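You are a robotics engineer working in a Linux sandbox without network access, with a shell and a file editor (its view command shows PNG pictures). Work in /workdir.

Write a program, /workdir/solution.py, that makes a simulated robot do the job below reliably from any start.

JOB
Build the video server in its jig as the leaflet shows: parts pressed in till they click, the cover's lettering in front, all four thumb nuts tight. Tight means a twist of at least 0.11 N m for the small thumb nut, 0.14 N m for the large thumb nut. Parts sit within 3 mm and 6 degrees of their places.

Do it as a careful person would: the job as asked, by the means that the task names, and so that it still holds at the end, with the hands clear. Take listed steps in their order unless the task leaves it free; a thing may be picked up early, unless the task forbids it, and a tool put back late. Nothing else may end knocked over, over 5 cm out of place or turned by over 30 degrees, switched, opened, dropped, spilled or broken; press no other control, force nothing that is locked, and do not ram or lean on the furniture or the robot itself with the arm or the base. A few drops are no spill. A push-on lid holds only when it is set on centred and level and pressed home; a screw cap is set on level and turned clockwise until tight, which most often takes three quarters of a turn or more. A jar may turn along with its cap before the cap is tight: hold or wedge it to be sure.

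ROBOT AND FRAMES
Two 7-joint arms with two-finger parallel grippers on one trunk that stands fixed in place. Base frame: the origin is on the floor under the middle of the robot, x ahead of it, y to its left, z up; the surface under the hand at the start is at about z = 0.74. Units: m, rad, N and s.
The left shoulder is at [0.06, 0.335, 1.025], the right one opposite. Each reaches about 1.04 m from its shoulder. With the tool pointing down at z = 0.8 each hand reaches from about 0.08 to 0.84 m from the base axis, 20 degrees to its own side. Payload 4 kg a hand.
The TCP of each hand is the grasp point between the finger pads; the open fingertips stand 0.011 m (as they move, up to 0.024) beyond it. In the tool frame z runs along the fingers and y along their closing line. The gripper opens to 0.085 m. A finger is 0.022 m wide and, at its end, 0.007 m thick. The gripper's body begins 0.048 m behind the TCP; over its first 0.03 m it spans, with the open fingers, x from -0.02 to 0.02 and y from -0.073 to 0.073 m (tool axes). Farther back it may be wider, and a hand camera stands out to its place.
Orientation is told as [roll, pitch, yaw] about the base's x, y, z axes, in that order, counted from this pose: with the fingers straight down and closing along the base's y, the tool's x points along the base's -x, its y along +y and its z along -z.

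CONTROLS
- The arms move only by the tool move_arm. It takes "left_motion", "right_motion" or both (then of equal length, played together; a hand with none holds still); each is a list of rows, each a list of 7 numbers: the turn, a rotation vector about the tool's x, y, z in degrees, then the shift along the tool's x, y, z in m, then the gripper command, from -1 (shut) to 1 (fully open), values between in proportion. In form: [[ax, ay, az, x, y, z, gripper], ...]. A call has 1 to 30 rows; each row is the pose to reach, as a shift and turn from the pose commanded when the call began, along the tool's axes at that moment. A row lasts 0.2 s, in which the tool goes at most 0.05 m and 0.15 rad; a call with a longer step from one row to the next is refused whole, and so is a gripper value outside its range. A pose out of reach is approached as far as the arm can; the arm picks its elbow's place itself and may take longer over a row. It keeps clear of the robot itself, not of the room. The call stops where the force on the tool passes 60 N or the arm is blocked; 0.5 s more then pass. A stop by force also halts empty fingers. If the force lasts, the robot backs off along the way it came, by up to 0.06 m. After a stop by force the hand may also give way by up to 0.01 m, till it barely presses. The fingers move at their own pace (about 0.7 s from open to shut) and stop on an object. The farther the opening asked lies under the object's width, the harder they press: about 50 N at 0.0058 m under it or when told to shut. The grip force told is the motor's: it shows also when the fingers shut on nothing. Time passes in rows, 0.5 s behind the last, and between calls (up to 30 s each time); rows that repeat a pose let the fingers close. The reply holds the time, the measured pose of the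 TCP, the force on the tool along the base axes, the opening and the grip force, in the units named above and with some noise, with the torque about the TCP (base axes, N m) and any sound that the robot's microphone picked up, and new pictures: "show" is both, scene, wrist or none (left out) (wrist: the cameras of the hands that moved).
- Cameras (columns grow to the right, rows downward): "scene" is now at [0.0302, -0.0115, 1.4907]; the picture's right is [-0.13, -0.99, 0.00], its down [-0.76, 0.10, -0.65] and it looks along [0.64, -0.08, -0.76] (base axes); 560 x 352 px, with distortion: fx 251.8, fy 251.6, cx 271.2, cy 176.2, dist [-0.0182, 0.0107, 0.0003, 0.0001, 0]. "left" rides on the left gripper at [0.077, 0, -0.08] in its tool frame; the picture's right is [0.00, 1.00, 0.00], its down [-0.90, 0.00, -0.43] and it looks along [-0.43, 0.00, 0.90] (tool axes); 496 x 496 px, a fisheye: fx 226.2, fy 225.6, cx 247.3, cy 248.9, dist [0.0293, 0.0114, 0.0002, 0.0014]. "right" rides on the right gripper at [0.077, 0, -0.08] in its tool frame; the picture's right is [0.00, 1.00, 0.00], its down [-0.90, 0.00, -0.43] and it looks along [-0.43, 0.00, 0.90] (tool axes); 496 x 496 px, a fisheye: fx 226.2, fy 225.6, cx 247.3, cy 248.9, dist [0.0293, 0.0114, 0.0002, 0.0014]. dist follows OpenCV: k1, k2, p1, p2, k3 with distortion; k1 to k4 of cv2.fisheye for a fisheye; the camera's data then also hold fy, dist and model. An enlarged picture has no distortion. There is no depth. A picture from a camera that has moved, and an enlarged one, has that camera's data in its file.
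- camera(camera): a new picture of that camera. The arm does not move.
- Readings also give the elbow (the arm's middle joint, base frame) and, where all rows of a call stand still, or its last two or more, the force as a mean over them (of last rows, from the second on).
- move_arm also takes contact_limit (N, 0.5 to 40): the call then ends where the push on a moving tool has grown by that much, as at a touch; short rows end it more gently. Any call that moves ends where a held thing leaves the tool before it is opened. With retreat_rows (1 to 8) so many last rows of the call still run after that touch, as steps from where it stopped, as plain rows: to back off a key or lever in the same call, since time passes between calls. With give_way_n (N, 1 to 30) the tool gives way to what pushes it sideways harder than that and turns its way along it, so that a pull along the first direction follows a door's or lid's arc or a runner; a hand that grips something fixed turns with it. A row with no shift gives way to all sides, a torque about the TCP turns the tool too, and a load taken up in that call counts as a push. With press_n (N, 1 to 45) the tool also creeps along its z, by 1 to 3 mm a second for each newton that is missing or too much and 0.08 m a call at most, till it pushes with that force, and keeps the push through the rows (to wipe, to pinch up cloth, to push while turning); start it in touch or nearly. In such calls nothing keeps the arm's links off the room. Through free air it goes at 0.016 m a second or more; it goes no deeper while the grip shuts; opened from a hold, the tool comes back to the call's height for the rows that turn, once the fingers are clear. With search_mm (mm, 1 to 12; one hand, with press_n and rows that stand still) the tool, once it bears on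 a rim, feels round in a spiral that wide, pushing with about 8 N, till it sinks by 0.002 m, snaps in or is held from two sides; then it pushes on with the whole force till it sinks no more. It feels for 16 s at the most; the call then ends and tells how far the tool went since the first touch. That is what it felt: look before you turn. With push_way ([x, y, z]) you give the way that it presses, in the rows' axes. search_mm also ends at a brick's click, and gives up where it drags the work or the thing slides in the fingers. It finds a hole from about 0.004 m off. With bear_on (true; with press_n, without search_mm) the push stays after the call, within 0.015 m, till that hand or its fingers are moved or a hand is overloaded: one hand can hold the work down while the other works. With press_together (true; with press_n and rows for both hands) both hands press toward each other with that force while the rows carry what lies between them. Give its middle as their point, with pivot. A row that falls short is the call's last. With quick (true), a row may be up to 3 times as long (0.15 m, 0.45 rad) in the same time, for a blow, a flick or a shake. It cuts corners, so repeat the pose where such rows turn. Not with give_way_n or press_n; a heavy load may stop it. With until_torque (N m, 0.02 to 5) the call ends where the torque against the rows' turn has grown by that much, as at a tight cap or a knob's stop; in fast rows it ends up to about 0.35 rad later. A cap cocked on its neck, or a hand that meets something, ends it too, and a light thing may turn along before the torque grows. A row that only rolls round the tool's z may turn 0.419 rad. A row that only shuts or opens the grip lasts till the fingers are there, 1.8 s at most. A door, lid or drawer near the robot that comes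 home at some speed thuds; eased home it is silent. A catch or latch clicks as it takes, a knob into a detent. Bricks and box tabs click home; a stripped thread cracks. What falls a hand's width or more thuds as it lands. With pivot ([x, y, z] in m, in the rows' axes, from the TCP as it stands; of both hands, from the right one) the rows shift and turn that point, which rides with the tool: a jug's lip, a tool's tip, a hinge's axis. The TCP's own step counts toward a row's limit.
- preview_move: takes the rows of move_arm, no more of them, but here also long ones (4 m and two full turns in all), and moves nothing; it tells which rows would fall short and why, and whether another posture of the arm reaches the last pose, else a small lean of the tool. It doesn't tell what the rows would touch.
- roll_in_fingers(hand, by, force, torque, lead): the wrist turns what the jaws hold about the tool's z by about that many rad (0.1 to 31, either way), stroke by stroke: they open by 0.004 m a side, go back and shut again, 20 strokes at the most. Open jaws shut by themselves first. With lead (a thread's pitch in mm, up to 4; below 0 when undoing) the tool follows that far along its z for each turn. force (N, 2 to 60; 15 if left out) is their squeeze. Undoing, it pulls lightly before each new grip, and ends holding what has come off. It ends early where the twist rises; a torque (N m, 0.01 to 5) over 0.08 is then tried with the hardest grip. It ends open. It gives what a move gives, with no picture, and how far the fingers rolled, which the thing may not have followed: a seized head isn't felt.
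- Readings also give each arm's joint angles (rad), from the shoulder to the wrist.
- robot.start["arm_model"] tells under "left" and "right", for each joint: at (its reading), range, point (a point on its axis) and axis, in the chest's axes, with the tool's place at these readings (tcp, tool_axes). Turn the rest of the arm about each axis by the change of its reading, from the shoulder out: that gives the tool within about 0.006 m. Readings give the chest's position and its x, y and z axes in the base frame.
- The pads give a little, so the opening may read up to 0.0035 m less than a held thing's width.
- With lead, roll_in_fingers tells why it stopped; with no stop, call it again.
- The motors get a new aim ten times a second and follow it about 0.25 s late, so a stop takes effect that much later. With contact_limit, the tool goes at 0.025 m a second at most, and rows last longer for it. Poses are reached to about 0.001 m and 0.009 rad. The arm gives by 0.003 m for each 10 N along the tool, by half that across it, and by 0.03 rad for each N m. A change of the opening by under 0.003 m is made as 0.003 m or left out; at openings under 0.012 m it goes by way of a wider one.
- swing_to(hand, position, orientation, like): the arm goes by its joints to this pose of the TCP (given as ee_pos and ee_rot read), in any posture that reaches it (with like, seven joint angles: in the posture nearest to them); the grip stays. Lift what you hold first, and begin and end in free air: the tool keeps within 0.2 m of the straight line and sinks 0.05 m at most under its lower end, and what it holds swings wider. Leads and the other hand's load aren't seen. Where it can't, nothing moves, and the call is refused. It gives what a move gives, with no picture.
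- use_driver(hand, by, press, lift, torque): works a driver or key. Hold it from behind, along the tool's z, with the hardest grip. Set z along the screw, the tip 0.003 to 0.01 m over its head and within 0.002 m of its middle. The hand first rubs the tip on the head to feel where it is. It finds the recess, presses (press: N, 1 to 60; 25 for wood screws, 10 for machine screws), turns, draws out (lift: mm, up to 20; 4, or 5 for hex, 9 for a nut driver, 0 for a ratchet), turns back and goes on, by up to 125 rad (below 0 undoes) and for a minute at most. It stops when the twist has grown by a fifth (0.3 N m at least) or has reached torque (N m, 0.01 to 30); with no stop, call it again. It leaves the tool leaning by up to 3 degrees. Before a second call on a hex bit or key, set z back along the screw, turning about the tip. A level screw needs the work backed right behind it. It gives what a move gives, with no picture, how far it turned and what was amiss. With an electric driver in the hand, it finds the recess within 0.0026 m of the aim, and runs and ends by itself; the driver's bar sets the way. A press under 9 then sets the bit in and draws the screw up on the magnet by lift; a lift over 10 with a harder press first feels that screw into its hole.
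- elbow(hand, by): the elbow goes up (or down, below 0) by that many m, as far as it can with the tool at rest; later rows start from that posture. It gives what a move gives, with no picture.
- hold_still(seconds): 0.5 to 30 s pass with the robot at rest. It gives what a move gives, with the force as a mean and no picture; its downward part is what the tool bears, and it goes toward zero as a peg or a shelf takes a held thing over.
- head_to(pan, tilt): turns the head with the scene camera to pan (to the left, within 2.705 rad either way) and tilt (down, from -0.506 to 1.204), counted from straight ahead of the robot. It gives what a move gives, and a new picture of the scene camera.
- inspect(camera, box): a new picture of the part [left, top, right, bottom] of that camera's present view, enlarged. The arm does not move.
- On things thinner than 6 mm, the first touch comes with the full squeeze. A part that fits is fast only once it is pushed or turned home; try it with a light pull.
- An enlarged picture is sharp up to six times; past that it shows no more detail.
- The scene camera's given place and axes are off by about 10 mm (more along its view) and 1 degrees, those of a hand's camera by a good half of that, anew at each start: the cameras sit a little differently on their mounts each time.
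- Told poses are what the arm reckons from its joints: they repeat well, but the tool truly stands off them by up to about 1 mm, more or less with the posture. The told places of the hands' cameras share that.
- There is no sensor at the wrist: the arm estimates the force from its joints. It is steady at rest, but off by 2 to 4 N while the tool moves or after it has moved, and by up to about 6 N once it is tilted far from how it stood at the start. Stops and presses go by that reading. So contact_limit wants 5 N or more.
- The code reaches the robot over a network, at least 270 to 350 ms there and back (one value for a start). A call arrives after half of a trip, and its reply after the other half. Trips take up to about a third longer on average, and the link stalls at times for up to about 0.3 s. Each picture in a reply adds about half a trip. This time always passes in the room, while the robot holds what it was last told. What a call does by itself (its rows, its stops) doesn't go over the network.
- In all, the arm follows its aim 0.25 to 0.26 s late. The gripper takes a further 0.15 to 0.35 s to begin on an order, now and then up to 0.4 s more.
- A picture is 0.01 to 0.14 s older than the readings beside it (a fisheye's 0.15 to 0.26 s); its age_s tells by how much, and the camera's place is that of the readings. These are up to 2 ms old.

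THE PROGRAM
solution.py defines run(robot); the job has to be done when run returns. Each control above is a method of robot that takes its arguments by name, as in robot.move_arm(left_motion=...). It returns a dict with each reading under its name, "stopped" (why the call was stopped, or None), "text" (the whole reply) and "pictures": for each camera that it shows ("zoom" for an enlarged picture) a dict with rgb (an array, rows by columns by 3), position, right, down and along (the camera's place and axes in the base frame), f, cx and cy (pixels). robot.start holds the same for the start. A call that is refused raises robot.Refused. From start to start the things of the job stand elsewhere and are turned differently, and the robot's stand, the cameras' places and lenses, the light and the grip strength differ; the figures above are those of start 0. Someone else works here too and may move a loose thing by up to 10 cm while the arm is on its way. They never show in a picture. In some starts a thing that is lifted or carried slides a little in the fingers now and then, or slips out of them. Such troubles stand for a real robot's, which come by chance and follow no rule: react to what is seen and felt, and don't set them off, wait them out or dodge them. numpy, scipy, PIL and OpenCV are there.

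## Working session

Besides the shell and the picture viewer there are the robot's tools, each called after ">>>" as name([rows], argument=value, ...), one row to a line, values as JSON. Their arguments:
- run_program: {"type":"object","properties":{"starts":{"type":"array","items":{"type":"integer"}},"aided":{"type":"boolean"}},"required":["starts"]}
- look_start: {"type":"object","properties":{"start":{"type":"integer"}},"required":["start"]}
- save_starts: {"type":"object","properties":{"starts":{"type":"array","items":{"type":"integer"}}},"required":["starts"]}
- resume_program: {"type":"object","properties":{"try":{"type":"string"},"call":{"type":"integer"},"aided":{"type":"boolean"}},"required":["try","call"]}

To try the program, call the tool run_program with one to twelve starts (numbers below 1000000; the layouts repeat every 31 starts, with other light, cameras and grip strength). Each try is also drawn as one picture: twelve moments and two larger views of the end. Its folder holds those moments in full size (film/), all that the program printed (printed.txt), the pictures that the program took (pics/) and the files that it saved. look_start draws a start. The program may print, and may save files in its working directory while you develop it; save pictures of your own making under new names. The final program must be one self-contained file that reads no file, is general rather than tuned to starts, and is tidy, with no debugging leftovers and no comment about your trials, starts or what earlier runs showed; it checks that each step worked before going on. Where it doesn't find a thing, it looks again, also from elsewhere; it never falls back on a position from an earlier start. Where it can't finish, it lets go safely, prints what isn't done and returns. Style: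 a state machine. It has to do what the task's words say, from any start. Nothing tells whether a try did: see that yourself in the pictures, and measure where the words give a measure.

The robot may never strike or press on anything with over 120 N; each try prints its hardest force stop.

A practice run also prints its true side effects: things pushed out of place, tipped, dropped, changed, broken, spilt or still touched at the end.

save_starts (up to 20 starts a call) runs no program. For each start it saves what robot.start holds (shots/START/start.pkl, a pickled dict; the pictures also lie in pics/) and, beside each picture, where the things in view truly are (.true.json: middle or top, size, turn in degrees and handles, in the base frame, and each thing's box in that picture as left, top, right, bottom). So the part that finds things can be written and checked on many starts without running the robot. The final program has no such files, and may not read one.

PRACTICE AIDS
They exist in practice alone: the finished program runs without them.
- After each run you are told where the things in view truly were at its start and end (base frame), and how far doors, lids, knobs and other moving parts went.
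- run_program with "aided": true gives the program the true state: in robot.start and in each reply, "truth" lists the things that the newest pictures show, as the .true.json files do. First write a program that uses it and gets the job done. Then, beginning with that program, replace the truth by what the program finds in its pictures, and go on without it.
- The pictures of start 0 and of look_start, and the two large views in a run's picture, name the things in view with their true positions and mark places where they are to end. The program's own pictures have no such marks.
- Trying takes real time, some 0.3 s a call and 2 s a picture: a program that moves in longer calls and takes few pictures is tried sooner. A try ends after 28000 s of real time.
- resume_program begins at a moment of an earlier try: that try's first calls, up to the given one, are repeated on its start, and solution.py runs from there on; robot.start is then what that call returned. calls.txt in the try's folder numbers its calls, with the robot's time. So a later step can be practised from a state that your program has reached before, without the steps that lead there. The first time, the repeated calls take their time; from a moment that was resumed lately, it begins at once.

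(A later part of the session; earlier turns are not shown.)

```bash
cd /workdir && cat src/e_fit.py src/f_find.py src/k_kin.py
```

```text
# ---------------------------------------------------------------- fitting models to pictures

COLOURS = dict(mat=(124, 142, 155), table=(185, 173, 149), green=(55, 120, 70), black=(50, 48, 48), hole=(12, 12, 12),
               cream=(190, 180, 160), white=(215, 210, 205), brass=(200, 160, 60), yellow=(225, 175, 50),
               blue=(55, 80, 150), teal=(45, 105, 105), steel=(150, 147, 140))
TINT_FIRST = np.eye(3) - 0.75 / 3


def expected_step(a, b):
    """Which way the colour changes from paint a to paint b; zero where gloss leaves that open."""
    if a == b or a not in COLOURS or b not in COLOURS:
        return np.zeros(3)
    if 'steel' in (a, b) and not {a, b} & {'hole', 'brass', 'green', 'teal'}:
        return np.zeros(3)
    return unit(np.subtract(COLOURS[b], COLOURS[a]) @ TINT_FIRST)


def sample(image, pixels):
    flat = pixels.reshape(len(pixels), -1, 2).astype(np.float32)
    values = cv2.remap(image, flat[..., 0], flat[..., 1], cv2.INTER_LINEAR, borderMode=cv2.BORDER_REPLICATE)
    return values.reshape(pixels.shape[:-1] + image.shape[2:])


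class Outline:
    """The edges of a model that a view shows, and the steps of colour found across them."""

    def __init__(self, view, solid, T, others=None, spacing=6.0):
        self.view, eye = view, view.pose[:3, 3]
        placed = solid.at(T)
        pixel = np.linalg.norm(placed.centre.mean(0) - eye) / view.f
        points, ways, owners = placed.edges(eye, spacing * pixel)
        pixels = view.project(points)
        along = view.project(points + ways * MM) - pixels
        keep = view.holds(pixels, 4) & (np.linalg.norm(along, axis=1) > 0.25 * MM / pixel)
        points, ways, owners, pixels = points[keep], ways[keep], owners[keep], pixels[keep]
        across = unit(along[keep])[:, ::-1] * [1, -1]
        scene = placed if others is None else placed + others
        rays = view.rays(np.concatenate([pixels - 0.5 * across, pixels + 0.5 * across]))
        depth, piece, normal = (a.reshape(2, len(points), *a.shape[1:]) for a in scene.cast(eye, rays))
        paint = np.where(piece < 0, 'none', scene.paint[piece])
        ahead = np.linalg.norm(points - eye, axis=1) - depth
        own = ((piece == owners) & (np.abs(ahead) < 6 * pixel)).any(0) & (ahead < 6 * pixel).all(0)
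        differs = (paint[0] != paint[1]) | ((normal[0] * normal[1]).sum(1) < 0.8) | (ahead.min(0) < -3 * MM)
        keep = own & differs & (paint != 'hand').all(0) & (placed.paint[owners] != 'plain')
        home = inverse(T)
        self.points, self.ways = apply(home, points[keep]), ways[keep] @ home[:3, :3].T
        self.paints, self.owners = paint[:, keep].T, owners[keep]
        self.pixels, self.across = pixels[keep], across[keep]
        pairs, which = np.unique(self.paints, axis=0, return_inverse=True)
        self.expected = np.array([expected_step(a, b) for a, b in pairs]).reshape(-1, 3)[which.ravel()]

    def __len__(self):
        return len(self.points)

    def search(self, seen, reach):
        """Looks for steps of colour up to reach pixels to each side, the model standing at seen before the camera."""
        self.pixels = self.locate(seen)
        along = unit(self.locate(seen, self.ways * MM) - self.pixels)
        self.across = along[:, ::-1] * [1, -1]
        stride = max(1.0, reach / 12)
        steps = np.arange(-math.ceil(reach / stride) - 2, math.ceil(reach / stride) + 3) * stride
        grid = (self.pixels[:, None, None] + steps[:, None, None] * self.across[:, None, None]
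                + np.array([-2, 0, 2])[:, None] * along[:, None, None])
        colours = sample(self.view.smooth(0.8 * stride), grid).mean(2)
        change = colours[:, 2:] - colours[:, :-2]
        slope = np.linalg.norm(change, axis=2)
        before, middle, after = slope[:, :-2], slope[:, 1:-1], slope[:, 2:]
        contrast = middle / (colours[:, 2:-2].mean(2) + 25)
        weight = np.where((middle >= before) & (middle > after), contrast ** 2 / (contrast ** 2 + 0.1 ** 2), 0)
        weight *= np.clip(1 + 2.5 * (unit(change[:, 1:-1] @ TINT_FIRST) * self.expected[:, None]).sum(2), 0.05, 1)
        place = steps[2:-2] + 0.5 * stride * (before - after) / np.minimum(before - 2 * middle + after, -1e-6)
        best = np.argsort(-weight, axis=1)[:, :5]
        self.found = np.clip(np.take_along_axis(place, best, 1), -2 * reach, 2 * reach)
        self.weight = np.take_along_axis(weight, best, 1) * self.view.holds(self.pixels)[:, None]

    def locate(self, seen, shift=0.0):
        local = apply(seen, self.points + shift)
        return self.view.centre + self.view.f * local[:, :2] / np.maximum(local[:, 2:], 1e-3)

    def misfit(self, seen, spread):
        """For each point: how far the picture's edge lies off, and how much that counts."""
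        apart = self.found - ((self.locate(seen) - self.pixels) * self.across).sum(1)[:, None]
        share = self.weight * np.exp(-0.5 * (apart / spread) ** 2)
        total = share.sum(1) + 1e-9
        return (share * apart).sum(1) / total, total / (total + 0.25), share.max(1)

    def slopes(self, seen):
        """How the points move across their edges as the model is nudged in the camera's axes."""
        local = apply(seen, self.points)
        depth = np.maximum(local[:, 2:], 1e-3)
        push = self.view.f / depth * np.c_[self.across, -(self.across * local[:, :2] / depth).sum(1)]
        return np.c_[push, np.cross(local - seen[:3, 3], push)]


def adjust(terms, spreads, reach):
    """Least squares on edges. A term is (view, solid, others, place): place(x) gives the poses of camera and
    model for the unknowns x, which start at 0 and have these spreads. Returns x and the share of edges met."""
    spreads = np.asarray(spreads, float)
    x = np.zeros(len(spreads))

    def seen(place, x):
        camera, T = place(x)
        return inverse(camera) @ T

    widths = [reach / 2.2 ** k for k in range(6) if reach / 2.2 ** k > 0.7 * MM] + [0.5 * MM]
    for width in widths:
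        outlines = []
        for view, solid, others, place in terms:
            view.pose, T = place(x)
            scale = view.f / np.linalg.norm(T[:3, 3] - view.pose[:3, 3])
            outline = Outline(view, solid, T, others, 6.0 if width < MM else 10.0)
            if len(outline) >= 8:
                outline.search(seen(place, x), max(4.0, 1.3 * width * scale))
                outlines.append((outline, place, max(1.0, 0.5 * width * scale)))
        if not outlines:
            return x, 0.0
        for shrink in (1.0, 1.0, 0.8, 0.8, 0.6, 0.6):
            matrix, vector = np.diag(1 / spreads ** 2), -x / spreads ** 2
            for outline, place, spread in outlines:
                now = seen(place, x)
                apart, trust, _ = outline.misfit(now, max(0.9, spread * shrink))
                chain = np.stack([offset(seen(place, x + step), now) for step in np.eye(len(x)) * 1e-6], 1) / 1e-6
                slopes = outline.slopes(now) @ chain
                trust = trust * min(1.0, 100 / len(outline)) / spread ** 2
                matrix += slopes.T @ (slopes * trust[:, None])
                vector += slopes.T @ (trust * apart)
            x = x + np.linalg.solve(matrix, vector)
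    for view, _, _, place in terms:
        view.pose = place(x)[0]
    met = [outline.misfit(seen(place, x), 1.3 * spread)[2] for outline, place, spread in outlines]
    return x, float(np.concatenate(met).mean())



# ---------------------------------------------------------------- finding models by their colours

# For each paint, ranges of tone: mean and spread of log brightness, of red against blue, and of green.
TONES = dict(
    mat=[(5.02, -0.21, 0.02, 0.21, 0.05, 0.02), (4.6, -0.15, 0.02, 0.3, 0.07, 0.025)],
    table=[(5.19, 0.19, 0.03, 0.21, 0.05, 0.02), (4.8, 0.24, 0.04, 0.3, 0.07, 0.025)],
    green=[(4.72, -0.06, 0.30, 0.30, 0.07, 0.11), (4.43, -0.17, 0.56, 0.25, 0.08, 0.09),
           (4.1, -0.18, 0.36, 0.25, 0.08, 0.09)],
    black=[(3.7, -0.02, 0.01, 0.45, 0.12, 0.04), (4.45, 0.03, 0.0, 0.3, 0.06, 0.025)],
    hole=[(4.2, 0.01, 0.0, 0.8, 0.10, 0.03)],
    cream=[(5.09, 0.10, 0.02, 0.35, 0.06, 0.02)],
    white=[(5.2, 0.05, 0.03, 0.5, 0.07, 0.04)],
    brass=[(5.63, 0.03, 0.03, 0.2, 0.11, 0.04), (5.46, 0.55, 0.19, 0.19, 0.22, 0.05),
           (4.7, 0.85, 0.17, 0.48, 0.18, 0.04)],
    yellow=[(4.68, 1.0, 0.23, 0.37, 0.17, 0.06), (5.14, 0.79, 0.18, 0.2, 0.14, 0.04)],
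    blue=[(4.65, -0.52, -0.09, 0.3, 0.14, 0.025), (5.06, -0.27, -0.05, 0.16, 0.06, 0.02)],
    teal=[(4.4, -0.3, 0.11, 0.4, 0.11, 0.04), (4.06, -0.49, 0.19, 0.38, 0.08, 0.05)],
    steel=[(4.62, 0.0, 0.02, 0.35, 0.13, 0.025), (5.42, 0.01, 0.0, 0.31, 0.06, 0.02)])
PAINTS = list(TONES)


def tone(rgb):
    red, green, blue = np.moveaxis(rgb, -1, 0)
    light = (red + green + blue) / 3 + 15
    return np.stack([np.log(light), (red - blue) / light, (green - (red + blue) / 2) / light], -1)


def likelihood(tones, paint):
    """Log likelihood of these tones for a paint, against tones of any sort."""
    ranges = [-0.5 * np.square((tones - t[:3]) / t[3:]).sum(-1) - np.log(np.prod(t[3:]) / 0.03)
              for t in np.float32(TONES[paint])]
    return np.max(ranges, 0)


def pixel_grid(low, high, count):
    us, vs = (np.linspace(a, b, 2 * count + 1)[1::2] for a, b in zip(low, high))
    return np.stack(np.meshgrid(us, vs), -1).reshape(-1, 2)


def paints_seen(view, solid, count=62):
    """The paint that the solid shows at each cell of a coarse grid over the view."""
    piece = solid.cast(view.pose[:3, 3], view.rays(pixel_grid((0, 0), view.size, count)))[1]
    return np.where(piece < 0, 'none', solid.paint[piece]).reshape(count, count)


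def colour_cast(view, seen, ground):
    """The factors that give the mat or the table its usual colour, in a view that shows mostly it there."""
    coarse = cv2.resize(view.rgb, seen.shape, interpolation=cv2.INTER_AREA)
    return np.array(COLOURS[ground]) / (np.median(coarse[seen == ground], 0) + 1)


def balanced(view, seen):
    """The picture at half size, without its camera's cast, as bright as mat and table usually are."""
    image = np.float32(cv2.resize(view.rgb, None, fx=0.5, fy=0.5, interpolation=cv2.INTER_AREA) * view.cast)
    tones = tone(cv2.resize(image, seen.shape, interpolation=cv2.INTER_AREA))
    excess = []
    for ground in ('mat', 'table'):
        usual = tone(np.array(COLOURS[ground], float))
        excess += list(tones[(seen == ground) & (np.abs(tones[..., 1] - usual[1]) < 0.08), 0] - usual[0])
    return image * np.float32(math.exp(-np.median(excess))) if len(excess) > 60 else image


class Evidence:
    """For each paint, how much better it explains each pixel of a view than the known things do."""

    def __init__(self, view, known):
        self.view, self.known, self._edges = view, known, {}
        seen = paints_seen(view, known)
        tones = tone(balanced(view, seen))
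        maps = np.stack([likelihood(tones, paint) for paint in PAINTS])

        def region(paint):
            wide = cv2.dilate(np.uint8(seen == paint), np.ones((3, 3), np.uint8))
            return cv2.resize(wide, tones.shape[1::-1], interpolation=cv2.INTER_NEAREST) > 0

        explained = np.maximum(np.max([maps[PAINTS.index(paint)] for paint in ('mat', 'table')], 0) - 3, -1.0)
        for paint in set(seen.ravel()):
            shown = {'plain': 'steel'}.get(paint, paint)
            if shown in PAINTS:
                explained = np.where(region(paint), np.maximum(explained, maps[PAINTS.index(shown)]), explained)
        self.maps = np.tanh((maps - explained) / 3) * ~(region('hand') | region('print'))

    def edges(self, slack):
        if slack not in self._edges:
            self._edges[slack] = edge_maps(self.view, slack)
        return self._edges[slack]

    def of(self, solid):
        return self.maps[[PAINTS.index(paint) for paint in set(solid.paint) & set(PAINTS)]].max(0)

    def score(self, solid, shifts, rim):
        """Summed evidence for the solid at each of these shifts, and the area that it rests on."""
        view, eye = self.view, self.view.pose[:3, 3]
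        outline = view.project(solid.corners())
        border = 0.12 * np.ptp(outline, axis=0).mean()
        low, high = outline.min(0) - border, outline.max(0) + border
        rays = view.rays(pixel_grid(low, high, 20))
        depth, piece, _ = solid.cast(eye, rays)
        inside = piece >= 0
        if not inside.any():
            return np.zeros(len(shifts)), 0.0
        around = (cv2.dilate(np.uint8(inside).reshape(20, 20), np.ones((5, 5), np.uint8)).ravel() > 0) & ~inside
        depth[around] = depth[inside].mean()
        used = inside | around
        paints = np.array([PAINTS.index({'plain': 'steel'}.get(paint, paint)) for paint in solid.paint])
        pixels = view.project(eye + rays[used] * depth[used, None] + shifts[:, None])
        u, v = np.moveaxis(np.clip(pixels, 0, view.size - 1).astype(int) // 2, -1, 0)
        values = np.where(inside[used], self.maps[paints[piece[used]], v, u], rim[v, u]) * view.holds(pixels)
        area = np.prod(high - low) / 400 * (depth[inside].mean() / view.f) ** 2
        return values.sum(1) * area, inside.sum() * area


def scan(evidences, solid, guesses, span, step):
    """Slides each guess over its level. Returns (summed evidence, mean evidence, pose), the best first."""
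    steps = np.arange(-round(span / step), round(span / step) + 1) * step
    shifts = np.stack(np.meshgrid(steps, steps, [0.0]), -1).reshape(-1, 3)
    rims = [-0.5 * np.maximum(evidence.of(solid), 0) for evidence in evidences]
    results = []
    for T in guesses:
        totals, areas = zip(*(evidence.score(solid.at(T), shifts, rim) for evidence, rim in zip(evidences, rims)))
        total = np.sum(totals, 0)
        results.append((total.max(), total.max() / (sum(areas) + 1e-9), shifted(T, shifts[total.argmax()])))
    return sorted(results, key=lambda result: -result[0])


def edge_maps(view, slack):
    """For eight directions, how plain an edge of that direction is within slack pixels of each pixel."""
    image = view.smooth(1.0)
    across, down = (cv2.Sobel(image, cv2.CV_32F, *order, scale=0.25) for order in ((1, 0), (0, 1)))
    xx, xy, yy = (across * across).sum(2), (across * down).sum(2), (down * down).sum(2)
    power = (xx + yy) / (image.mean(2) + 25) ** 2
    strength, angle = power / (power + 0.12 ** 2), np.arctan2(2 * xy, xx - yy)
    kernel = np.ones((2 * slack + 1,) * 2, np.uint8)
    return np.stack([cv2.dilate(strength * np.maximum(np.cos(angle - k * math.pi / 4), 0) ** 2, kernel)
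                     for k in range(8)])


def snap(evidences, solid, T, span, swing, step=2 * MM):
    """Slides and turns the solid a little over its level till its edges meet the most edges of the pictures.

    Returns the share that they meet there, and that pose."""
    steps = np.arange(-round(span / step), round(span / step) + 1) * step
    shifts = np.stack(np.meshgrid(steps, steps, [0.0]), -1).reshape(-1, 1, 3)
    middle = solid.at(T).corners().mean(0)
    turning = math.ceil(swing * np.linalg.norm((solid.at(T).corners() - middle)[:, :2], axis=1).max() / step)
    turns = [pose(middle) @ spin(a) @ pose(-middle) @ T for a in np.linspace(-swing, swing, 2 * turning + 1)]
    totals, count = np.zeros((len(turns), len(shifts))), 1
    for evidence in evidences:
        view = evidence.view
        outline = Outline(view, solid, T, evidence.known, 8.0)
        if len(outline):
            maps = evidence.edges(round(0.5 * step * view.f / np.linalg.norm(middle - view.pose[:3, 3])))
            bins = np.round(np.arctan2(*outline.across.T[::-1]) * 8 / math.pi).astype(int) % 8
            count += len(outline)
            every = slice(None, None, 1 + len(outline) // 250)
            for total, turned in zip(totals, turns):
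                pixels = view.project(apply(turned, outline.points[every]) + shifts)
                u, v = np.moveaxis(np.clip(pixels + 0.5, 0, view.size - 1).astype(int), -1, 0)
                total += (maps[bins[every], v, u] * view.holds(pixels)).sum(1) * every.step
    best_turn, best_shift = np.unravel_index(totals.argmax(), totals.shape)
    return totals.max() / count, shifted(turns[best_turn], shifts[best_shift, 0])


# How far a thing may be from where it is expected: spreads of its shifts and of its turns.
LEVEL = (0.005, 0.005, 0.001, 0.005, 0.005, 0.1)
LOOSE = (0.005, 0.005, 0.005, 0.2, 0.2, 0.1)
LYING = (0.002, 0.002, 0.0004, 0.005, 0.005, 0.03)
HELD = (0.001, 0.0004, 0.0005, 0.004, 0.01, 0.004)
SLID = (0.003, 0.0004, 0.003, 0.004, 0.1, 0.004)
GUIDED = (0.001, 0.001, 0.003, 0.02, 0.02, 0.02)
IN_JIG = (0.001, 0.001, 1e-5, 1e-4, 1e-4, 0.005)


def fit(views, solid, T, others, reach, spreads, pivot=None):
    """How large a share of the solid's edges the views show, and its pose near T at which they do.

    The spreads tell how far it may shift along and turn about the pivot's axes. Each camera has play along its
    line of sight, so that a thing which looks a little too large is not taken to be nearer."""
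    corners = solid.at(T).corners()
    if pivot is None:
        pivot = pose(corners.mean(0))

    def placed(x):
        return pivot @ nudged(np.eye(4), x[:6]) @ inverse(pivot) @ T

    def term(index, view):
        sight = pivot[:3, 3] - view.told[:3, 3]
        axes = turn(swing_between(UP, unit(sight)))
        across = 0.3 * MM if len(views) > 1 else 0.01 * MM
        along = np.linalg.norm(sight) * 0.5 * MM / min(0.1, np.ptp(corners, axis=0).max())
        play = axes * [across, across, along]
        return (view, solid, others + view.hand,
                lambda x: (shifted(view.told, play @ x[6 + 3 * index:9 + 3 * index]), placed(x)))

    x, share = adjust([term(*pair) for pair in enumerate(views)], [*spreads] + [1.0] * 3 * len(views), reach)
    for view in views:
        view.pose = view.told
    return share, placed(x)


def ground_under(known, place, radius):
    """Points of the highest known surfaces round this place."""
    eye = np.array([place[0], place[1], 5.0])
    rays = unit(np.c_[pixel_grid(eye[:2] - radius, eye[:2] + radius, 15), np.full(225, place[2])] - eye)
    return eye + rays * np.minimum(known.cast(eye, rays)[0], 5.0)[:, None]


def supports(known, kind, place):
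    """Frames on which a part may lie at this place: level ones, and a sloping one where the ground has a step."""
    level = np.r_[place[:2], ground_under(known, place, 0.3 * kind.size[:2].min())[:, 2].max()]
    ground = ground_under(known, place, 0.7 * kind.radius) - level
    ground = ground[np.abs(ground[:, 2]) < 15 * MM]
    if len(ground) < 20 or np.ptp(ground[:, 2]) < 2 * MM:
        return [pose(level)]
    *slope, height = np.linalg.lstsq(np.c_[ground[:, :2], np.ones(len(ground))], ground[:, 2], rcond=None)[0]
    normal = unit(np.r_[np.negative(slope), 1.0])
    usual = np.median(ground[:, 2])
    return ([pose(level)] + [pose(level + UP * usual)] * int(abs(usual) > 3 * MM)
            + [pose(level + UP * (height + 2 * MM), turn(swing_between(UP, normal)))])


def laid(kind, up, yaw):
    """The pose of a part that lies on the origin with one of its own directions up."""
    rotation = turn(UP * yaw) @ turn(swing_between(up, UP))
    middle, lowest = rotation @ kind.middle, (kind.solid.corners() @ rotation[2]).min()
    return pose(-np.array([middle[0], middle[1], lowest]), rotation)


def seeds(evidences, kind, count):
    """Places where the pictures show the most of the part's colours that nothing known explains."""
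    peaks = []
    for evidence in evidences:
        view, eye = evidence.view, evidence.view.pose[:3, 3]
        reach = evidence.known.cast(eye, view.pose[None, :3, 2])[0][0]
        width = max(1.5, 0.2 * kind.radius * view.f / reach)
        shown = np.maximum(evidence.of(kind.solid[:1]), 0) + 0.3 * np.maximum(evidence.of(kind.solid), 0)
        blurred = cv2.GaussianBlur(shown, (0, 0), width)
        tops = (blurred == cv2.dilate(blurred, np.ones((int(3 * width) | 1,) * 2, np.uint8))) & (blurred > 0.04)
        for v, u in zip(*np.nonzero(tops)):
            ray = view.rays([[2 * u + 0.5, 2 * v + 0.5]])
            depth = evidence.known.cast(eye, ray)[0][0]
            if depth < 1:
                peaks.append((blurred[v, u], eye + ray[0] * (depth + 0.5 * kind.size[2] / ray[0, 2])))
    places = []
    for _, place in sorted(peaks, key=lambda peak: -peak[0]):
        if all(np.linalg.norm((place - other)[:2]) > 0.7 * kind.radius for other in places):
            places.append(place)
    return places[:count]


def guesses_at(evidences, kind, known, place):
    """For each way in which the part may lie at this place, the poses that its colours suit best."""
    step = np.clip(8 * MM / kind.radius, 0.1, 0.35)
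    grounds = supports(known, kind, place)
    for ground in grounds:
        for up in kind.rests:
            lies = [ground @ laid(kind, up, yaw)
                    for yaw in np.arange(0, 2 * math.pi / (kind.turns if up[2] else 1), step)]
            chosen = []
            for total, _, T in scan(evidences, kind.solid, lies, 0.6 * kind.radius, 0.1 * kind.radius):
                if len(chosen) < (4 if kind.turns == 1 else 2) and all(kind.apart(T, U)[1] > 0.6 for U in chosen):
                    chosen.append(T)
                    yield total / len(evidences), T, len(grounds) > 1, ground[2, 2] == 1


def detect(evidences, kind, known, expected=None):
    """Fits of the part, where it is expected and where its colours show: (merit, share of edges met, pose),
    the best first."""
    def facing(place):
        near = [e for e in evidences if e.view.holds(e.view.project(place), -kind.radius * e.view.f)]
        return sorted(near, key=lambda e: np.linalg.norm(e.view.project(place) - e.view.size / 2))[:3]

    def merit(near, share, T, level):
        return share + 0.5 * scan(near, kind.solid, [T], 0, MM)[0][1] + kind.habit(T) - 0.05 * (not level)

    guesses = []
    for place in seeds(evidences, kind, 6):
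        near = facing(place)
        if near:
            guesses += [(near, *guess) for guess in guesses_at(near, kind, known, place)]
    rough = []
    for near, _, T, uneven, level in sorted(guesses, key=lambda guess: -guess[1] * (1 + 5 * kind.habit(guess[2])))[:14]:
        share, T = snap(near, kind.solid, T, max(4 * MM, 0.12 * kind.radius), 0.15, np.clip(kind.radius / 25, MM, 2 * MM))
        rough.append((merit(near, share, T, level), near, T, uneven, level))
    starts = [entry[1:] for entry in sorted(rough, key=lambda entry: -entry[0])[:4]]
    if expected is not None and facing(apply(expected, kind.middle)):
        starts.append((facing(apply(expected, kind.middle)), expected, True, True))
    results = []
    for near, T, uneven, level in starts:
        views = [e.view for e in near]
        share, T = fit(views, kind.solid, T, known, 2.5 * MM, LEVEL) if level else (0.0, T)
        if uneven:
            loose = fit(views, kind.solid, T, known, 5 * MM, LOOSE)
            if loose[0] > share + 0.08:
                share, T = loose
        results.append((merit(near, share, T, level), share, T))
    return sorted(results, key=lambda result: -result[0])


# ---------------------------------------------------------------- reach

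class Kinematics:
    """An arm as shoulder, elbow and wrist: enough to tell what it reaches. Takes one pose or a stack of them."""

    SWIVELS = np.radians([20, 35, 50, 65])[:, None]

    def __init__(self, start, name):
        model = start['arm_model'][name]
        chest = pose(start['chest position'], np.array(start['chest axes']).T)
        points = apply(chest, model['point'])
        axes = np.array(model['axis']) @ chest[:3, :3].T
        tool = chest @ pose(model['tcp'], np.array(model['tool_axes']).T)
        self.side = 1.0 if name == 'left' else -1.0
        self.shoulder = points[1]
        self.upper = np.linalg.norm(points[3] - points[1])
        self.fore = np.linalg.norm(points[5] - points[3])
        self.hand = np.linalg.norm(tool[:3, 3] - points[5])
        self.bend_limit = model['range'][5][1]
        self.roll_limit = model['range'][6][1]
        self.roll_sense = np.sign(axes[6] @ tool[:3, 2])
        self.roll_zero = 0.0
        self.roll_zero = model['at'][6] - self._wrist(tool, unit(points[5] - points[3])[None])[1][0]

    def _wrist(self, T, forearms):
        x, y, z = np.moveaxis(forearms @ T[..., :3, :3], -1, 0)
        return np.arctan2(np.hypot(x, y), z), wrap(self.roll_zero - self.roll_sense * np.arctan2(-x, y))

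    def joints(self, T):
        """Spare reach, and the last two joints for a few places of the elbow."""
        span = (T[..., :3, 3] - self.hand * T[..., :3, 2] - self.shoulder)[..., None, :]
        length = np.linalg.norm(span, axis=-1, keepdims=True)
        spare = self.upper + self.fore - length[..., 0, 0]
        length = np.minimum(length, self.upper + self.fore - 1e-4)
        along = unit(span)
        upward = unit(UP - along * along[..., 2:])
        outward = self.side * np.cross(upward, along)
        ahead = (self.upper ** 2 - self.fore ** 2 + length ** 2) / (2 * length)
        radius = np.sqrt(np.maximum(self.upper ** 2 - ahead ** 2, 0.0))
        elbows = ahead * along + radius * (np.cos(self.SWIVELS) * upward + np.sin(self.SWIVELS) * outward)
        return (spare, *self._wrist(T, unit(length * along - elbows)))

    def margin(self, T):
        """Above 0 where the pose is in reach, 1 where it is reached with ease."""
        spare, bend, roll = self.joints(T)
        wrist = np.minimum.reduce([(self.bend_limit - 0.08 - bend) / 0.3, (bend - 0.3) / 0.3,
                                   (self.roll_limit - 0.12 - np.abs(roll)) / 0.4])
        return np.minimum.reduce([(spare - 0.008) / 0.03, (0.47 - spare) / 0.05, np.sort(wrist)[..., -2],
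                                  np.ones_like(spare)])

    def roll(self, T):
        return self.joints(T)[2][1]

    def within_reach(self, T):
        """The pose, leaning away from the shoulder as far as the arm needs to get there."""
        axis = unit(np.cross(T[:3, 3] - self.shoulder, UP))
        for _ in range(40):
            if self.joints(T)[0] > 0.01:
                break
            T = nudged(T, np.r_[0, 0, 0, 0.015 * axis])
        return T
```

```bash
cd /workdir && cat src/l_plan.py src/m_hand.py src/n_setup.py
```

```text
# ---------------------------------------------------------------- choosing grasps

PAD_HALF_WIDTH = 11 * MM
SPARE_SPOTS = [(x, y) for x in (-190, -140, -30, 10, 70, 120) for y in range(-300, 301, 50)]


class Grasps:
    """The ways to hold one kind of part: poses of the tool in the part's frame, with their widths and costs.

    A thin part that stands loosely may be picked with the tool leaning: the fingers tip it over to themselves."""

    def __init__(self, kind):
        found = [entry for axis, block in kind.grips for entry in self._on(kind, axis, block.centre[0], block.half[0])]
        turned = kind.alike(np.eye(4))[:max(1, kind.turns // 2)]
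        tools = [(T @ tool @ side, *rest) for tool, *rest in found for T in turned for side in (spin(0), spin(math.pi))]
        found = [(spot(0, 0, 4) @ spin(lean, ON_Y) @ spot(0, 0, -4) @ tool, tool, width, cost + 5 * abs(lean))
                 for tool, width, cost in tools for lean in ((0, -0.1, 0.1) if width < 4 * MM else (0,))]
        self.picks, self.tools, self.widths, self.costs = (np.array(column) for column in zip(*found))

    @staticmethod
    def _on(kind, axis, centre, half):
        closing, width = np.eye(3)[axis], 2 * half[axis]
        others = [k for k in range(3) if k != axis]
        face = np.zeros((900, 3))
        face[:, others] = pixel_grid(-half[others], half[others], 30)
        jaws = gripper(width + 6 * MM)
        for angle in np.radians(np.arange(0, 360, 7.5)):
            z = turn(closing * angle) @ np.eye(3)[others[1]]
            x = np.cross(closing, z)
            along, across = face @ z, face @ x
            room = max(0.0, across.max() - 0.7 * PAD_HALF_WIDTH)
            for slide in np.linspace(-room, room, 2 * min(4, round(room / 0.007)) + 3)[1:-1] if room > 0.004 else [0.0]:
                under = np.abs(across - slide) < PAD_HALF_WIDTH
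                for bite in np.array([3.5, 5, 7, 9, 13, 20]) * MM:
                    depth = along[under].min() + bite
                    patch = face[under & (along < depth)]
                    tool = pose(centre + slide * x + (depth - tip_depth(width)) * z, np.c_[x, closing, z])
                    spread = np.linalg.norm(patch.std(0))
                    lever = np.linalg.norm((centre + patch.mean(0) - kind.middle)[:2])
                    if jaws.at(tool).clearance(kind.solid, 2 * MM) > MM:
                        yield tool, width, 2 * MM / spread + 3 * MM / bite + lever / 0.04 + 2 * (half.min() < MM)


class Move:
    """One part's way from where it lies to a target, in one hand."""

    def __init__(self, hand, grasps, index, target):
        self.hand, self.pick, self.width, self.target = hand, grasps.picks[index], grasps.widths[index], target
        self.in_hand, self.share, self.setbacks = inverse(grasps.tools[index]), 0.0, 0


class Target:
    """A pose for a part, in the server or set aside, and from how high above it the part comes straight down."""

    def __init__(self, T, rise, aside=False, cost=0.0, coaxial=False):
        self.pose, self.rise, self.aside, self.cost, self.coaxial = T, rise, aside, cost, coaxial


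def strain(hand, tools, rise, easy_tilt):
    """The cost of reaching each of these poses and the one above it."""
    tilt = np.arccos(np.clip(-tools[:, 2, 2], -1, 1))
    cost = np.full(len(tools), np.inf)
    usable = tilt < 1.35 * easy_tilt
    above = tools[usable].copy()
    above[:, 2, 3] += rise
    margin = np.minimum(hand.kinematics.margin(tools[usable]), hand.kinematics.margin(above))
    cost[usable] = np.where(margin > 0, 0.5 * (1 - margin) ** 2 + (tilt[usable] / easy_tilt) ** 2, np.inf)
    return cost


def hidden_share(eye, points, scene):
    return (scene.cast(eye, unit(points - eye))[0] < np.linalg.norm(points - eye, axis=1) - 0.015).mean()


def flips(T):
    """How many quarter turns a part at this pose is from standing upright."""
    return round(math.acos(np.clip(T[2, 2], -1, 1)) / (math.pi / 2))


def places_aside(kind, source, kit, scene):
    """Targets on free ground near by: a quarter turn nearer to upright or, at a cost, lying as before."""
    spots = []
    for x, y in SPARE_SPOTS:
        place = apply(kit, np.array([x, y, 0]) * MM)
        ground = ground_under(scene, place, kind.radius + 15 * MM)[:, 2]
        if np.ptp(ground) < MM and abs(ground[0] - place[2]) < 10 * MM:
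            spots.append(np.r_[place[:2], ground[0]])
    spots = sorted(spots, key=lambda place: np.linalg.norm(place - source[:3, 3]))[:3]
    ups = [up for up in np.r_[kind.rests, -kind.rests[kind.rests[:, 2] == 0]]]
    return [Target(pose(place) @ T, 25 * MM, True, 4 * (flips(T) == flips(source)) + np.linalg.norm(place - source[:3, 3]))
            for place in spots for up in ups for T in [laid(kind, up, yaw) for yaw in np.arange(12) * math.pi / 6]
            if flips(T) == flips(source) - 1 or up @ source[2, :3] > 0.7]


def free_turn(hand, nut, kind, scene):
    """A long clockwise stroke on a nut at this pose, with a deep bite if there is room: first pose and angle."""
    width, step = 2 * kind.grips[0][1].half[0, 1], 0.05
    jaws = gripper(width) + gripper(width + 7 * MM)
    for bite in (7.5 * MM, 3.9 * MM):
        above = pose(nut[:3, 3] + UP * (kind.size[2] - bite + tip_depth(width)), TOOL_DOWN)
        tools = np.array([above @ spin(angle) for angle in np.arange(0, 4 * math.pi, step)])
        (length, last), run = (0, 0), 0
        for index, margin in enumerate(hand.kinematics.margin(tools)):
            run = run + 1 if margin > 0.3 and jaws.at(tools[index]).clearance(scene, 3 * MM) > 0.3 * MM else 0
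            length, last = max((length, last), (run, index))
        angle = min(4.9, (length - 5) * step)
        if angle > 1.5:
            break
    return tools[last] @ spin(-((length - 1) * step + angle) / 2), angle


def thumb_pose(hand, part, scene):
    """Where the shut fingertips bear on the middle of a part, their seam across its length; or None."""
    middle = part.centre()
    top = np.r_[middle[:2], ground_under(part.solid(), middle, 2 * MM)[:, 2].max() + tip_depth(0)]
    length = part.pose[:3, part.kind.size[:2].argmax()]
    tools = np.array([pose(top, tool_rotation(yaw)) for yaw in np.arange(24) * math.pi / 12])
    rooms = np.array([gripper(0.0).at(shifted(tool, -4 * MM * UP)).clearance(scene, 8 * MM) for tool in tools])
    costs = (strain(hand, tools, 0.02, 1.0) + np.abs(tools[:, :3, 0] @ length) + 3 * MM / np.maximum(rooms, 1e-6)
             + 0.05 * np.abs(hand.kinematics.joints(tools)[2][:, 1] - hand.reading('joint angles')[6]))
    return tools[costs.argmin()] if costs.min() < 5 else None


def plan_move(hands, grasps, source, targets, scene):
    """The cheapest Move that is in reach and clear of the scene at both ends, or None."""
    options = []
    for hand in hands:
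        picking = grasps.costs + strain(hand, source @ grasps.picks, 12 * MM, 0.8)
        usable = np.nonzero(picking < np.inf)[0]
        tools = grasps.tools[usable]
        for target in targets:
            placing = strain(hand, target.pose @ tools, target.rise, 0.95 if target.aside else 0.45)
            costs = picking[usable] + placing + target.cost
            if target.coaxial:
                costs[(tools[:, 2, 2] > -0.9999) | (np.abs(tools[:, :2, 3]).max(1) > 0.1 * MM)] = np.inf
            options += [(cost, index, hand, target) for cost, index in zip(costs, usable) if cost < np.inf]

    def tightness(tool, width, play):
        room = join([gripper(width), gripper(width + 2 * play)]).at(tool).clearance(scene, 8 * MM)
        return np.inf if room < 1.2 * MM else 1.2 * MM / room

    best, least, at_source = None, np.inf, {}
    for cost, index, hand, target in sorted(options, key=lambda option: option[0]):
        if cost + 0.3 >= least:
            break
        if index not in at_source:
            pick = source @ grasps.picks[index]
            hidden = hidden_share(apply(pick, hand.mount[:3, 3]) + 0.025 * UP, source[None, :3, 3] + 0.01 * UP, scene)
            at_source[index] = tightness(pick, grasps.widths[index], 4 * MM) + 0.6 * hidden
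        if cost + at_source[index] < least:
            cost += at_source[index] + tightness(target.pose @ grasps.tools[index], grasps.widths[index], 3 * MM)
            if cost < least:
                best, least = Move(hand, grasps, index, target), cost
    return best


# ---------------------------------------------------------------- a hand and its camera

FULL_OPENING = 0.085
SIGHT = np.array([-math.sin(0.27), 0.0, math.cos(0.27)])


class Trouble(Exception):
    """A step did not work out; the state machine decides where to go on."""


class Hand:
    def __init__(self, robot, name):
        self.robot, self.name = robot, name
        self.kinematics = Kinematics(robot.start, name)
        self.reply = robot.start
        self.lens = robot.start['pictures'][name]
        self.bias, self.cast = np.zeros(3), np.ones(3)
        self.told_mount = inverse(self.pose) @ camera_pose(self.lens)
        self.mount, self.aim = self.told_mount, self.pose
        self.asked, self.posture = FULL_OPENING, self.reading('joint angles')
        self.load, self.clicks = None, 0
        side = self.kinematics.side
        self.rest = pose(self.kinematics.shoulder + [0.3, 0.025 * side, 0.005], tool_rotation(1.2 * side))

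    def reading(self, name):
        return self.reply[f'{self.name}_{name}']

    @property
    def pose(self):
        rotation = Rotation.from_euler('xyz', self.reading('ee_rot')).as_matrix()
        return pose(self.reading('ee_pos') + self.bias, rotation @ TOOL_DOWN)

    @property
    def opening(self):
        return self.reading('width')

    @property
    def force(self):
        return np.array(self.reply.get(self.name + '_mean force', self.reading('wrist_force')))

    def body(self):
        """The hand and what it holds, in the tool's frame."""
        return gripper(self.opening) if self.load is None else gripper(self.opening) + self.load

    def send(self, poses, openings=None, **options):
        """One call of move_arm through these poses. Its rows count from the aim, which is kept track of here."""
        home, openings = inverse(self.aim), openings or [self.asked] * len(poses)
        rows = [np.r_[np.degrees(turn_of(home @ T)), (home @ T)[:3, 3], np.clip(2 * opening / FULL_OPENING - 1, -1, 1)]
                for T, opening in zip(poses, openings)]
        self.asked = openings[-1]
        self.call(self.robot.move_arm, **{self.name + '_motion': np.round(rows, 6).tolist()}, **options)
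        if not self.reply['stopped'] and 'press_n' not in options and gap(self.pose, poses[-1])[0] < 0.9 * MM:
            self.aim = nudged(poses[-1], 0.35 * offset(self.pose, poses[-1]))

    def call(self, control, **arguments):
        self.reply = control(**arguments)
        self.aim = self.pose
        self.clicks += any(sound in str(self.reply.get('heard')) for sound in ('snap', 'click'))

    def path(self, goals, step=0.04, swing=0.11):
        """Poses along straight lines through the goals, turning the way that the last joint has room for."""
        poses, start, roll = [], self.aim, self.reading('joint angles')[6]
        for goal in goals:
            (yaw0, lean0), (yaw1, lean1) = yaw_and_lean(start), yaw_and_lean(goal)
            yaw, shift = wrap(yaw1 - yaw0), goal[:3, 3] - start[:3, 3]
            if gap(start, goal)[1] > 0.2:
                wanted = self.kinematics.roll_sense * (roll - self.kinematics.roll(goal))
                yaw += 2 * math.pi * round((wanted - yaw) / (2 * math.pi))
            count = max(1, math.ceil(np.linalg.norm(shift) / step),
                        math.ceil(math.hypot(yaw, np.linalg.norm(lean1 - lean0)) / swing))
            poses += [pose(start[:3, 3] + s * shift, tool_rotation(yaw0 + s * yaw, lean0 + s * (lean1 - lean0)))
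                      for s in np.arange(1, count + 1) / count]
            start, roll = goal, self.kinematics.roll(goal)
        return poses

    def follow(self, path, **options):
        """Returns False if the tool was stopped or fell short."""
        while path:
            count = math.ceil(len(path) / math.ceil(len(path) / 30))
            self.send(path[:count], **options)
            distance, angle = gap(self.pose, path[count - 1])
            if self.reply['stopped'] or distance > 0.005 or angle > 0.025:
                return False
            path = path[count:]
        return True

    def move(self, goal, step=0.04, **options):
        return self.follow(self.path([goal], step), **options)

    def route(self, goal, scene, levels):
        """A path to the goal that keeps clear of the scene, over the first of these levels that will do; or None."""
        start, body = self.aim, self.body()
        ends = [(T, min(0.015, body.at(T).clearance(scene))) for T in (start, goal)]

        def over(T, level, inward):
            hanging = T[2, 3] - body.at(T).corners()[:, 2].min()
            toward = unit((self.kinematics.shoulder - T[:3, 3]) * [1, 1, 0])
            return shifted(T, inward * toward + UP * max(0.0, level + hanging - T[2, 3]))

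        def clear(T):
            needed = min(room + 0.15 * np.linalg.norm((T - end)[:2, 3]) for end, room in ends)
            return body.at(T).clearance(scene, 0.016) > min(0.012, needed - 0.3 * abs(needed) - 0.3 * MM)

        ways = [[over(start, level, inward), over(goal, level, inward), goal]
                for level in levels for inward in (0.0, 0.06, 0.12)]
        if gap(start, goal)[0] < 0.05:
            ways.insert(0, [goal])
        for way in ways:
            path = [self.kinematics.within_reach(T) for T in self.path(way, 0.01, 0.03)]
            if all(clear(T) for T in path):
                return thinned(start, path)
        return None

    def settle(self, goal):
        """A short move, made again while the tool stands off its goal, as it does after a touch."""
        for _ in range(3):
            self.move(goal, 0.01)
            if gap(self.pose, goal)[0] < 0.7 * MM:
                break

    def swing(self, goal, like):
        """Goes to the goal by the joints, in the posture nearest to like."""
        orientation = Rotation.from_matrix(goal[:3, :3] @ TOOL_DOWN).as_euler('xyz')
        self.call(self.robot.swing_to, hand=self.name, position=(goal[:3, 3] - self.bias).tolist(),
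                  orientation=orientation.tolist(), like=list(like))

    def unwind(self):
        """Rises and swings back to rest, into the posture for which the reach is reckoned."""
        self.move(self.kinematics.within_reach(shifted(self.aim, max(0.0, self.rest[2, 3] - self.aim[2, 3]) * UP)))
        self.swing(self.rest, self.posture)

    def push(self, force, rows=5, **options):
        """Presses straight down. The aim leans toward the shoulder, since the arm gives the other way under load."""
        way = unit(0.2 * unit((self.kinematics.shoulder - self.aim[:3, 3]) * [1, 1, 0]) - UP)
        self.send([self.aim] * rows, press_n=force, push_way=(way @ self.aim[:3, :3]).tolist(), **options)

    def ease_off(self):
        """A press leaves the commanded pose deep in the work. This brings it back to where the tool stands."""
        try:
            self.swing(self.pose, self.reading('joint angles'))
        except self.robot.Refused:
            self.push(3, 12)

    def click_in(self, forces):
        """Presses harder and harder till something clicks or slides, then eases off. Returns whether it clicked."""
        clicks, start = self.clicks, self.pose
        for force in forces:
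            self.push(force)
            note('pressed', self, force, offset(self.pose, start))
            if self.clicks > clicks or (start - self.pose)[2, 3] > 7 * MM:
                break
        self.ease_off()
        note('pressed', self, 0, offset(self.pose, start))
        return self.clicks > clicks

    def stroke(self, start, angle, tight, wide):
        """Shuts the fingers at the start, rolls by the angle, opens them and rolls back."""
        rolls = [start @ spin(a) for a in np.linspace(0, angle, math.ceil(abs(angle) / 0.41) + 1)]
        self.send(rolls + rolls[::-1], [tight] * len(rolls) + [wide] * len(rolls))

    def set_opening(self, opening):
        self.send([self.aim], [opening])

    def vantage(self, points, distance, slant, scene, earlier=()):
        """The best pose from which to look at these points, from another side than the earlier views; or None."""
        centre, body = points.mean(0), self.body()
        leans = [np.zeros(3)] + [size * np.array([math.cos(a), math.sin(a), 0])
                                 for size in (0.25, 0.5) for a in np.arange(8) * math.pi / 4]
        turns = [tool_rotation(yaw, lean) for yaw in np.arange(12) * math.pi / 6 for lean in leans]
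        tools = np.array([pose(centre - R @ (self.mount[:3, 3] + distance * SIGHT), R) for R in turns])
        sights, margins = tools[:, :3, :3] @ SIGHT, self.kinematics.margin(tools)
        costs = ((np.arccos(-sights[:, 2]) - slant) / 0.2) ** 2 + (1 - margins) - 3 * tools[:, 2, 2]
        costs += 0.2 * np.abs(self.kinematics.joints(tools)[2][:, 1] - self.reading('joint angles')[6])
        for view in earlier:
            costs += 3 * np.exp(-np.square(sights - unit(centre - view.pose[:3, 3])).sum(1) / 0.3)
        best, least = None, np.inf
        for index in np.argsort(costs):
            if costs[index] < least and margins[index] > 0.1 and body.at(tools[index]).clearance(scene) > 0.02:
                cost = costs[index] + 6 * hidden_share(apply(tools[index], self.mount[:3, 3]), points, scene)
                if cost < least:
                    best, least = tools[index], cost
        return best

    def look(self, points, border=0.1):
        """An enlarged picture of the part of the camera's view in which these points lie."""
        self.call(self.robot.hold_still, seconds=0.5)
        local = apply(inverse(self.pose @ self.mount), points)
        radius = np.hypot(local[:, 0], local[:, 1]) + 1e-9
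        angle = np.minimum(np.arctan2(radius, local[:, 2]), 0.95)
        angle = angle * np.polyval([*self.lens['dist'][::-1], 1.0], angle ** 2)
        pixels = self.lens['f'] * local[:, :2] * (angle / radius)[:, None] + [self.lens['cx'], self.lens['cy']]
        middle = (pixels.min(0) + pixels.max(0)) / 2
        size = self.lens['rgb'].shape[0]
        half = int(np.clip(np.ptp(pixels, axis=0).max() * (0.5 + border), 42, 0.36 * size))
        u, v = np.clip(middle, half + 0.08 * size, 0.92 * size - half).astype(int).tolist()
        data = self.robot.inspect(camera=self.name, box=[u - half, v - half, u + half, v + half])['pictures']['zoom']
        tool = pose(self.pose[:3, 3], (camera_pose(data) @ inverse(self.told_mount))[:3, :3])
        return View(data, tool @ self.mount, tool, gripper(self.opening).at(tool), self.cast)


def thinned(start, path):
    """As few poses of a dense path as make rows of an allowed length and keep its corners."""
    kept, anchor = [], start
    for T, following in zip(path, path[1:]):
        distance, angle = gap(following, anchor)
        aside = np.linalg.norm(np.cross((T - anchor)[:3, 3], unit((following - anchor)[:3, 3])))
        if distance > 0.045 or angle > 0.135 or aside > MM:
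            kept.append(T)
            anchor = T
    return kept + path[-1:]


# ---------------------------------------------------------------- finding the kit and tuning the cameras

TABLE_LEVEL = 0.74


def find_kit(picture):
    """Roughly where the chassis stands, from the blue mat in a picture of the scene camera; or None."""
    view, cell = View(picture, camera_pose(picture)), 4 * MM
    mat_size = 2 * MAT.half[0]
    xs, ys = np.arange(0.15, 1.2, cell), np.arange(-0.9, 0.9, cell)
    ground = np.stack(np.meshgrid(xs, ys, [TABLE_LEVEL + mat_size[2]]), -1)[:, :, 0]
    pixels = view.project(ground)
    tones, seen = tone(sample(view.smooth(0.5), pixels)), view.holds(pixels)
    tones -= np.median(tones[seen], 0)
    blue = seen & (np.abs(tones - [-0.1, -0.42, -0.01]) < [0.6, 0.2, 0.06]).all(-1)
    blue = cv2.morphologyEx(np.uint8(blue), cv2.MORPH_OPEN, np.ones((3, 3), np.uint8))
    _, labels = cv2.connectedComponents(cv2.dilate(blue, np.ones((9, 9), np.uint8)))
    if not blue.any():
        return None
    points = ground[(labels == np.bincount(labels[blue > 0]).argmax()) & (blue > 0)]
    centre, size, angle = cv2.minAreaRect(np.float32(points[:, :2]))
    if np.abs(np.sort(size) - mat_size[:2]).max() > 0.05:
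        return None
    yaw = wrap(2 * math.radians(angle + 90 * (size[0] > size[1]))) / 2
    return pose([*centre, ground[0, 0, 2]]) @ spin(yaw) @ pose(-MAT.centre[0] * [1, 1, 0])


def tuning_poses(hand, kit):
    """Six poses from which the hand's camera sees the chassis, turned and leaning differently."""
    side, outward = hand.kinematics.side, unit((kit[:3, 3] - hand.kinematics.shoulder) * [1, 1, 0])
    for yaw, lean in ((1.57, 0.4), (0, 0.4), (0, 0), (1.57, 0), (3.14, 0), (-1.57, 0)):
        rotation = tool_rotation(math.atan2(outward[1], outward[0]) + side * (yaw + 0.3), np.cross(outward, UP) * lean)
        yield pose(kit[:3, 3] - rotation @ (hand.mount[:3, 3] + (0.25 + 0.1 * lean) * SIGHT), rotation)


def tune(views, told_mount, kit, level=None):
    """Where the camera truly sits on its hand, where the chassis stands, and the share of its edges met."""
    mount = told_mount
    for span in (0.04, 0.008, 0.003):
        sights, shares = [], []
        for view in views:
            view.pose = view.told = view.tool @ mount
            ground = (MAT + TABLE).at(kit)
            T = snap([Evidence(view, ground + view.hand)], CHASSIS.solid, kit, span, 1.6 * span,
                     3 * MM if span > 0.01 else 2 * MM)[1]
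            share, T = fit([view], CHASSIS.solid, T, ground, min(0.008, 0.6 * span),
                           (0.005, 0.005, 0.03, 0.02, 0.02, 0.03))
            sights.append((view.tool, inverse(view.told) @ T))
            shares.append(share)

        def misfits(x, start=kit):
            camera, T = told_mount @ nudged(np.eye(4), x[:6]), nudged(start, x[6:])
            rows = [offset(inverse(tool @ camera) @ T, seen) / [3e-4, 3e-4, 6e-4, 0.003, 0.003, 0.002]
                    for tool, seen in sights]
            touched = 0.0 if level is None else (T[2, 3] - level) / 1e-4
            return np.concatenate(rows + [x[:6] / [0.008, 0.008, 0.008, 0.012, 0.012, 0.012], T[2, :2] / 0.002,
                                          [touched]])

        x = least_squares(misfits, np.zeros(12), loss='soft_l1', f_scale=2, x_scale=1e-3).x
        mount, kit = told_mount @ nudged(np.eye(4), x[:6]), nudged(kit, x[6:])
    return mount, kit, float(np.median(shares))
```

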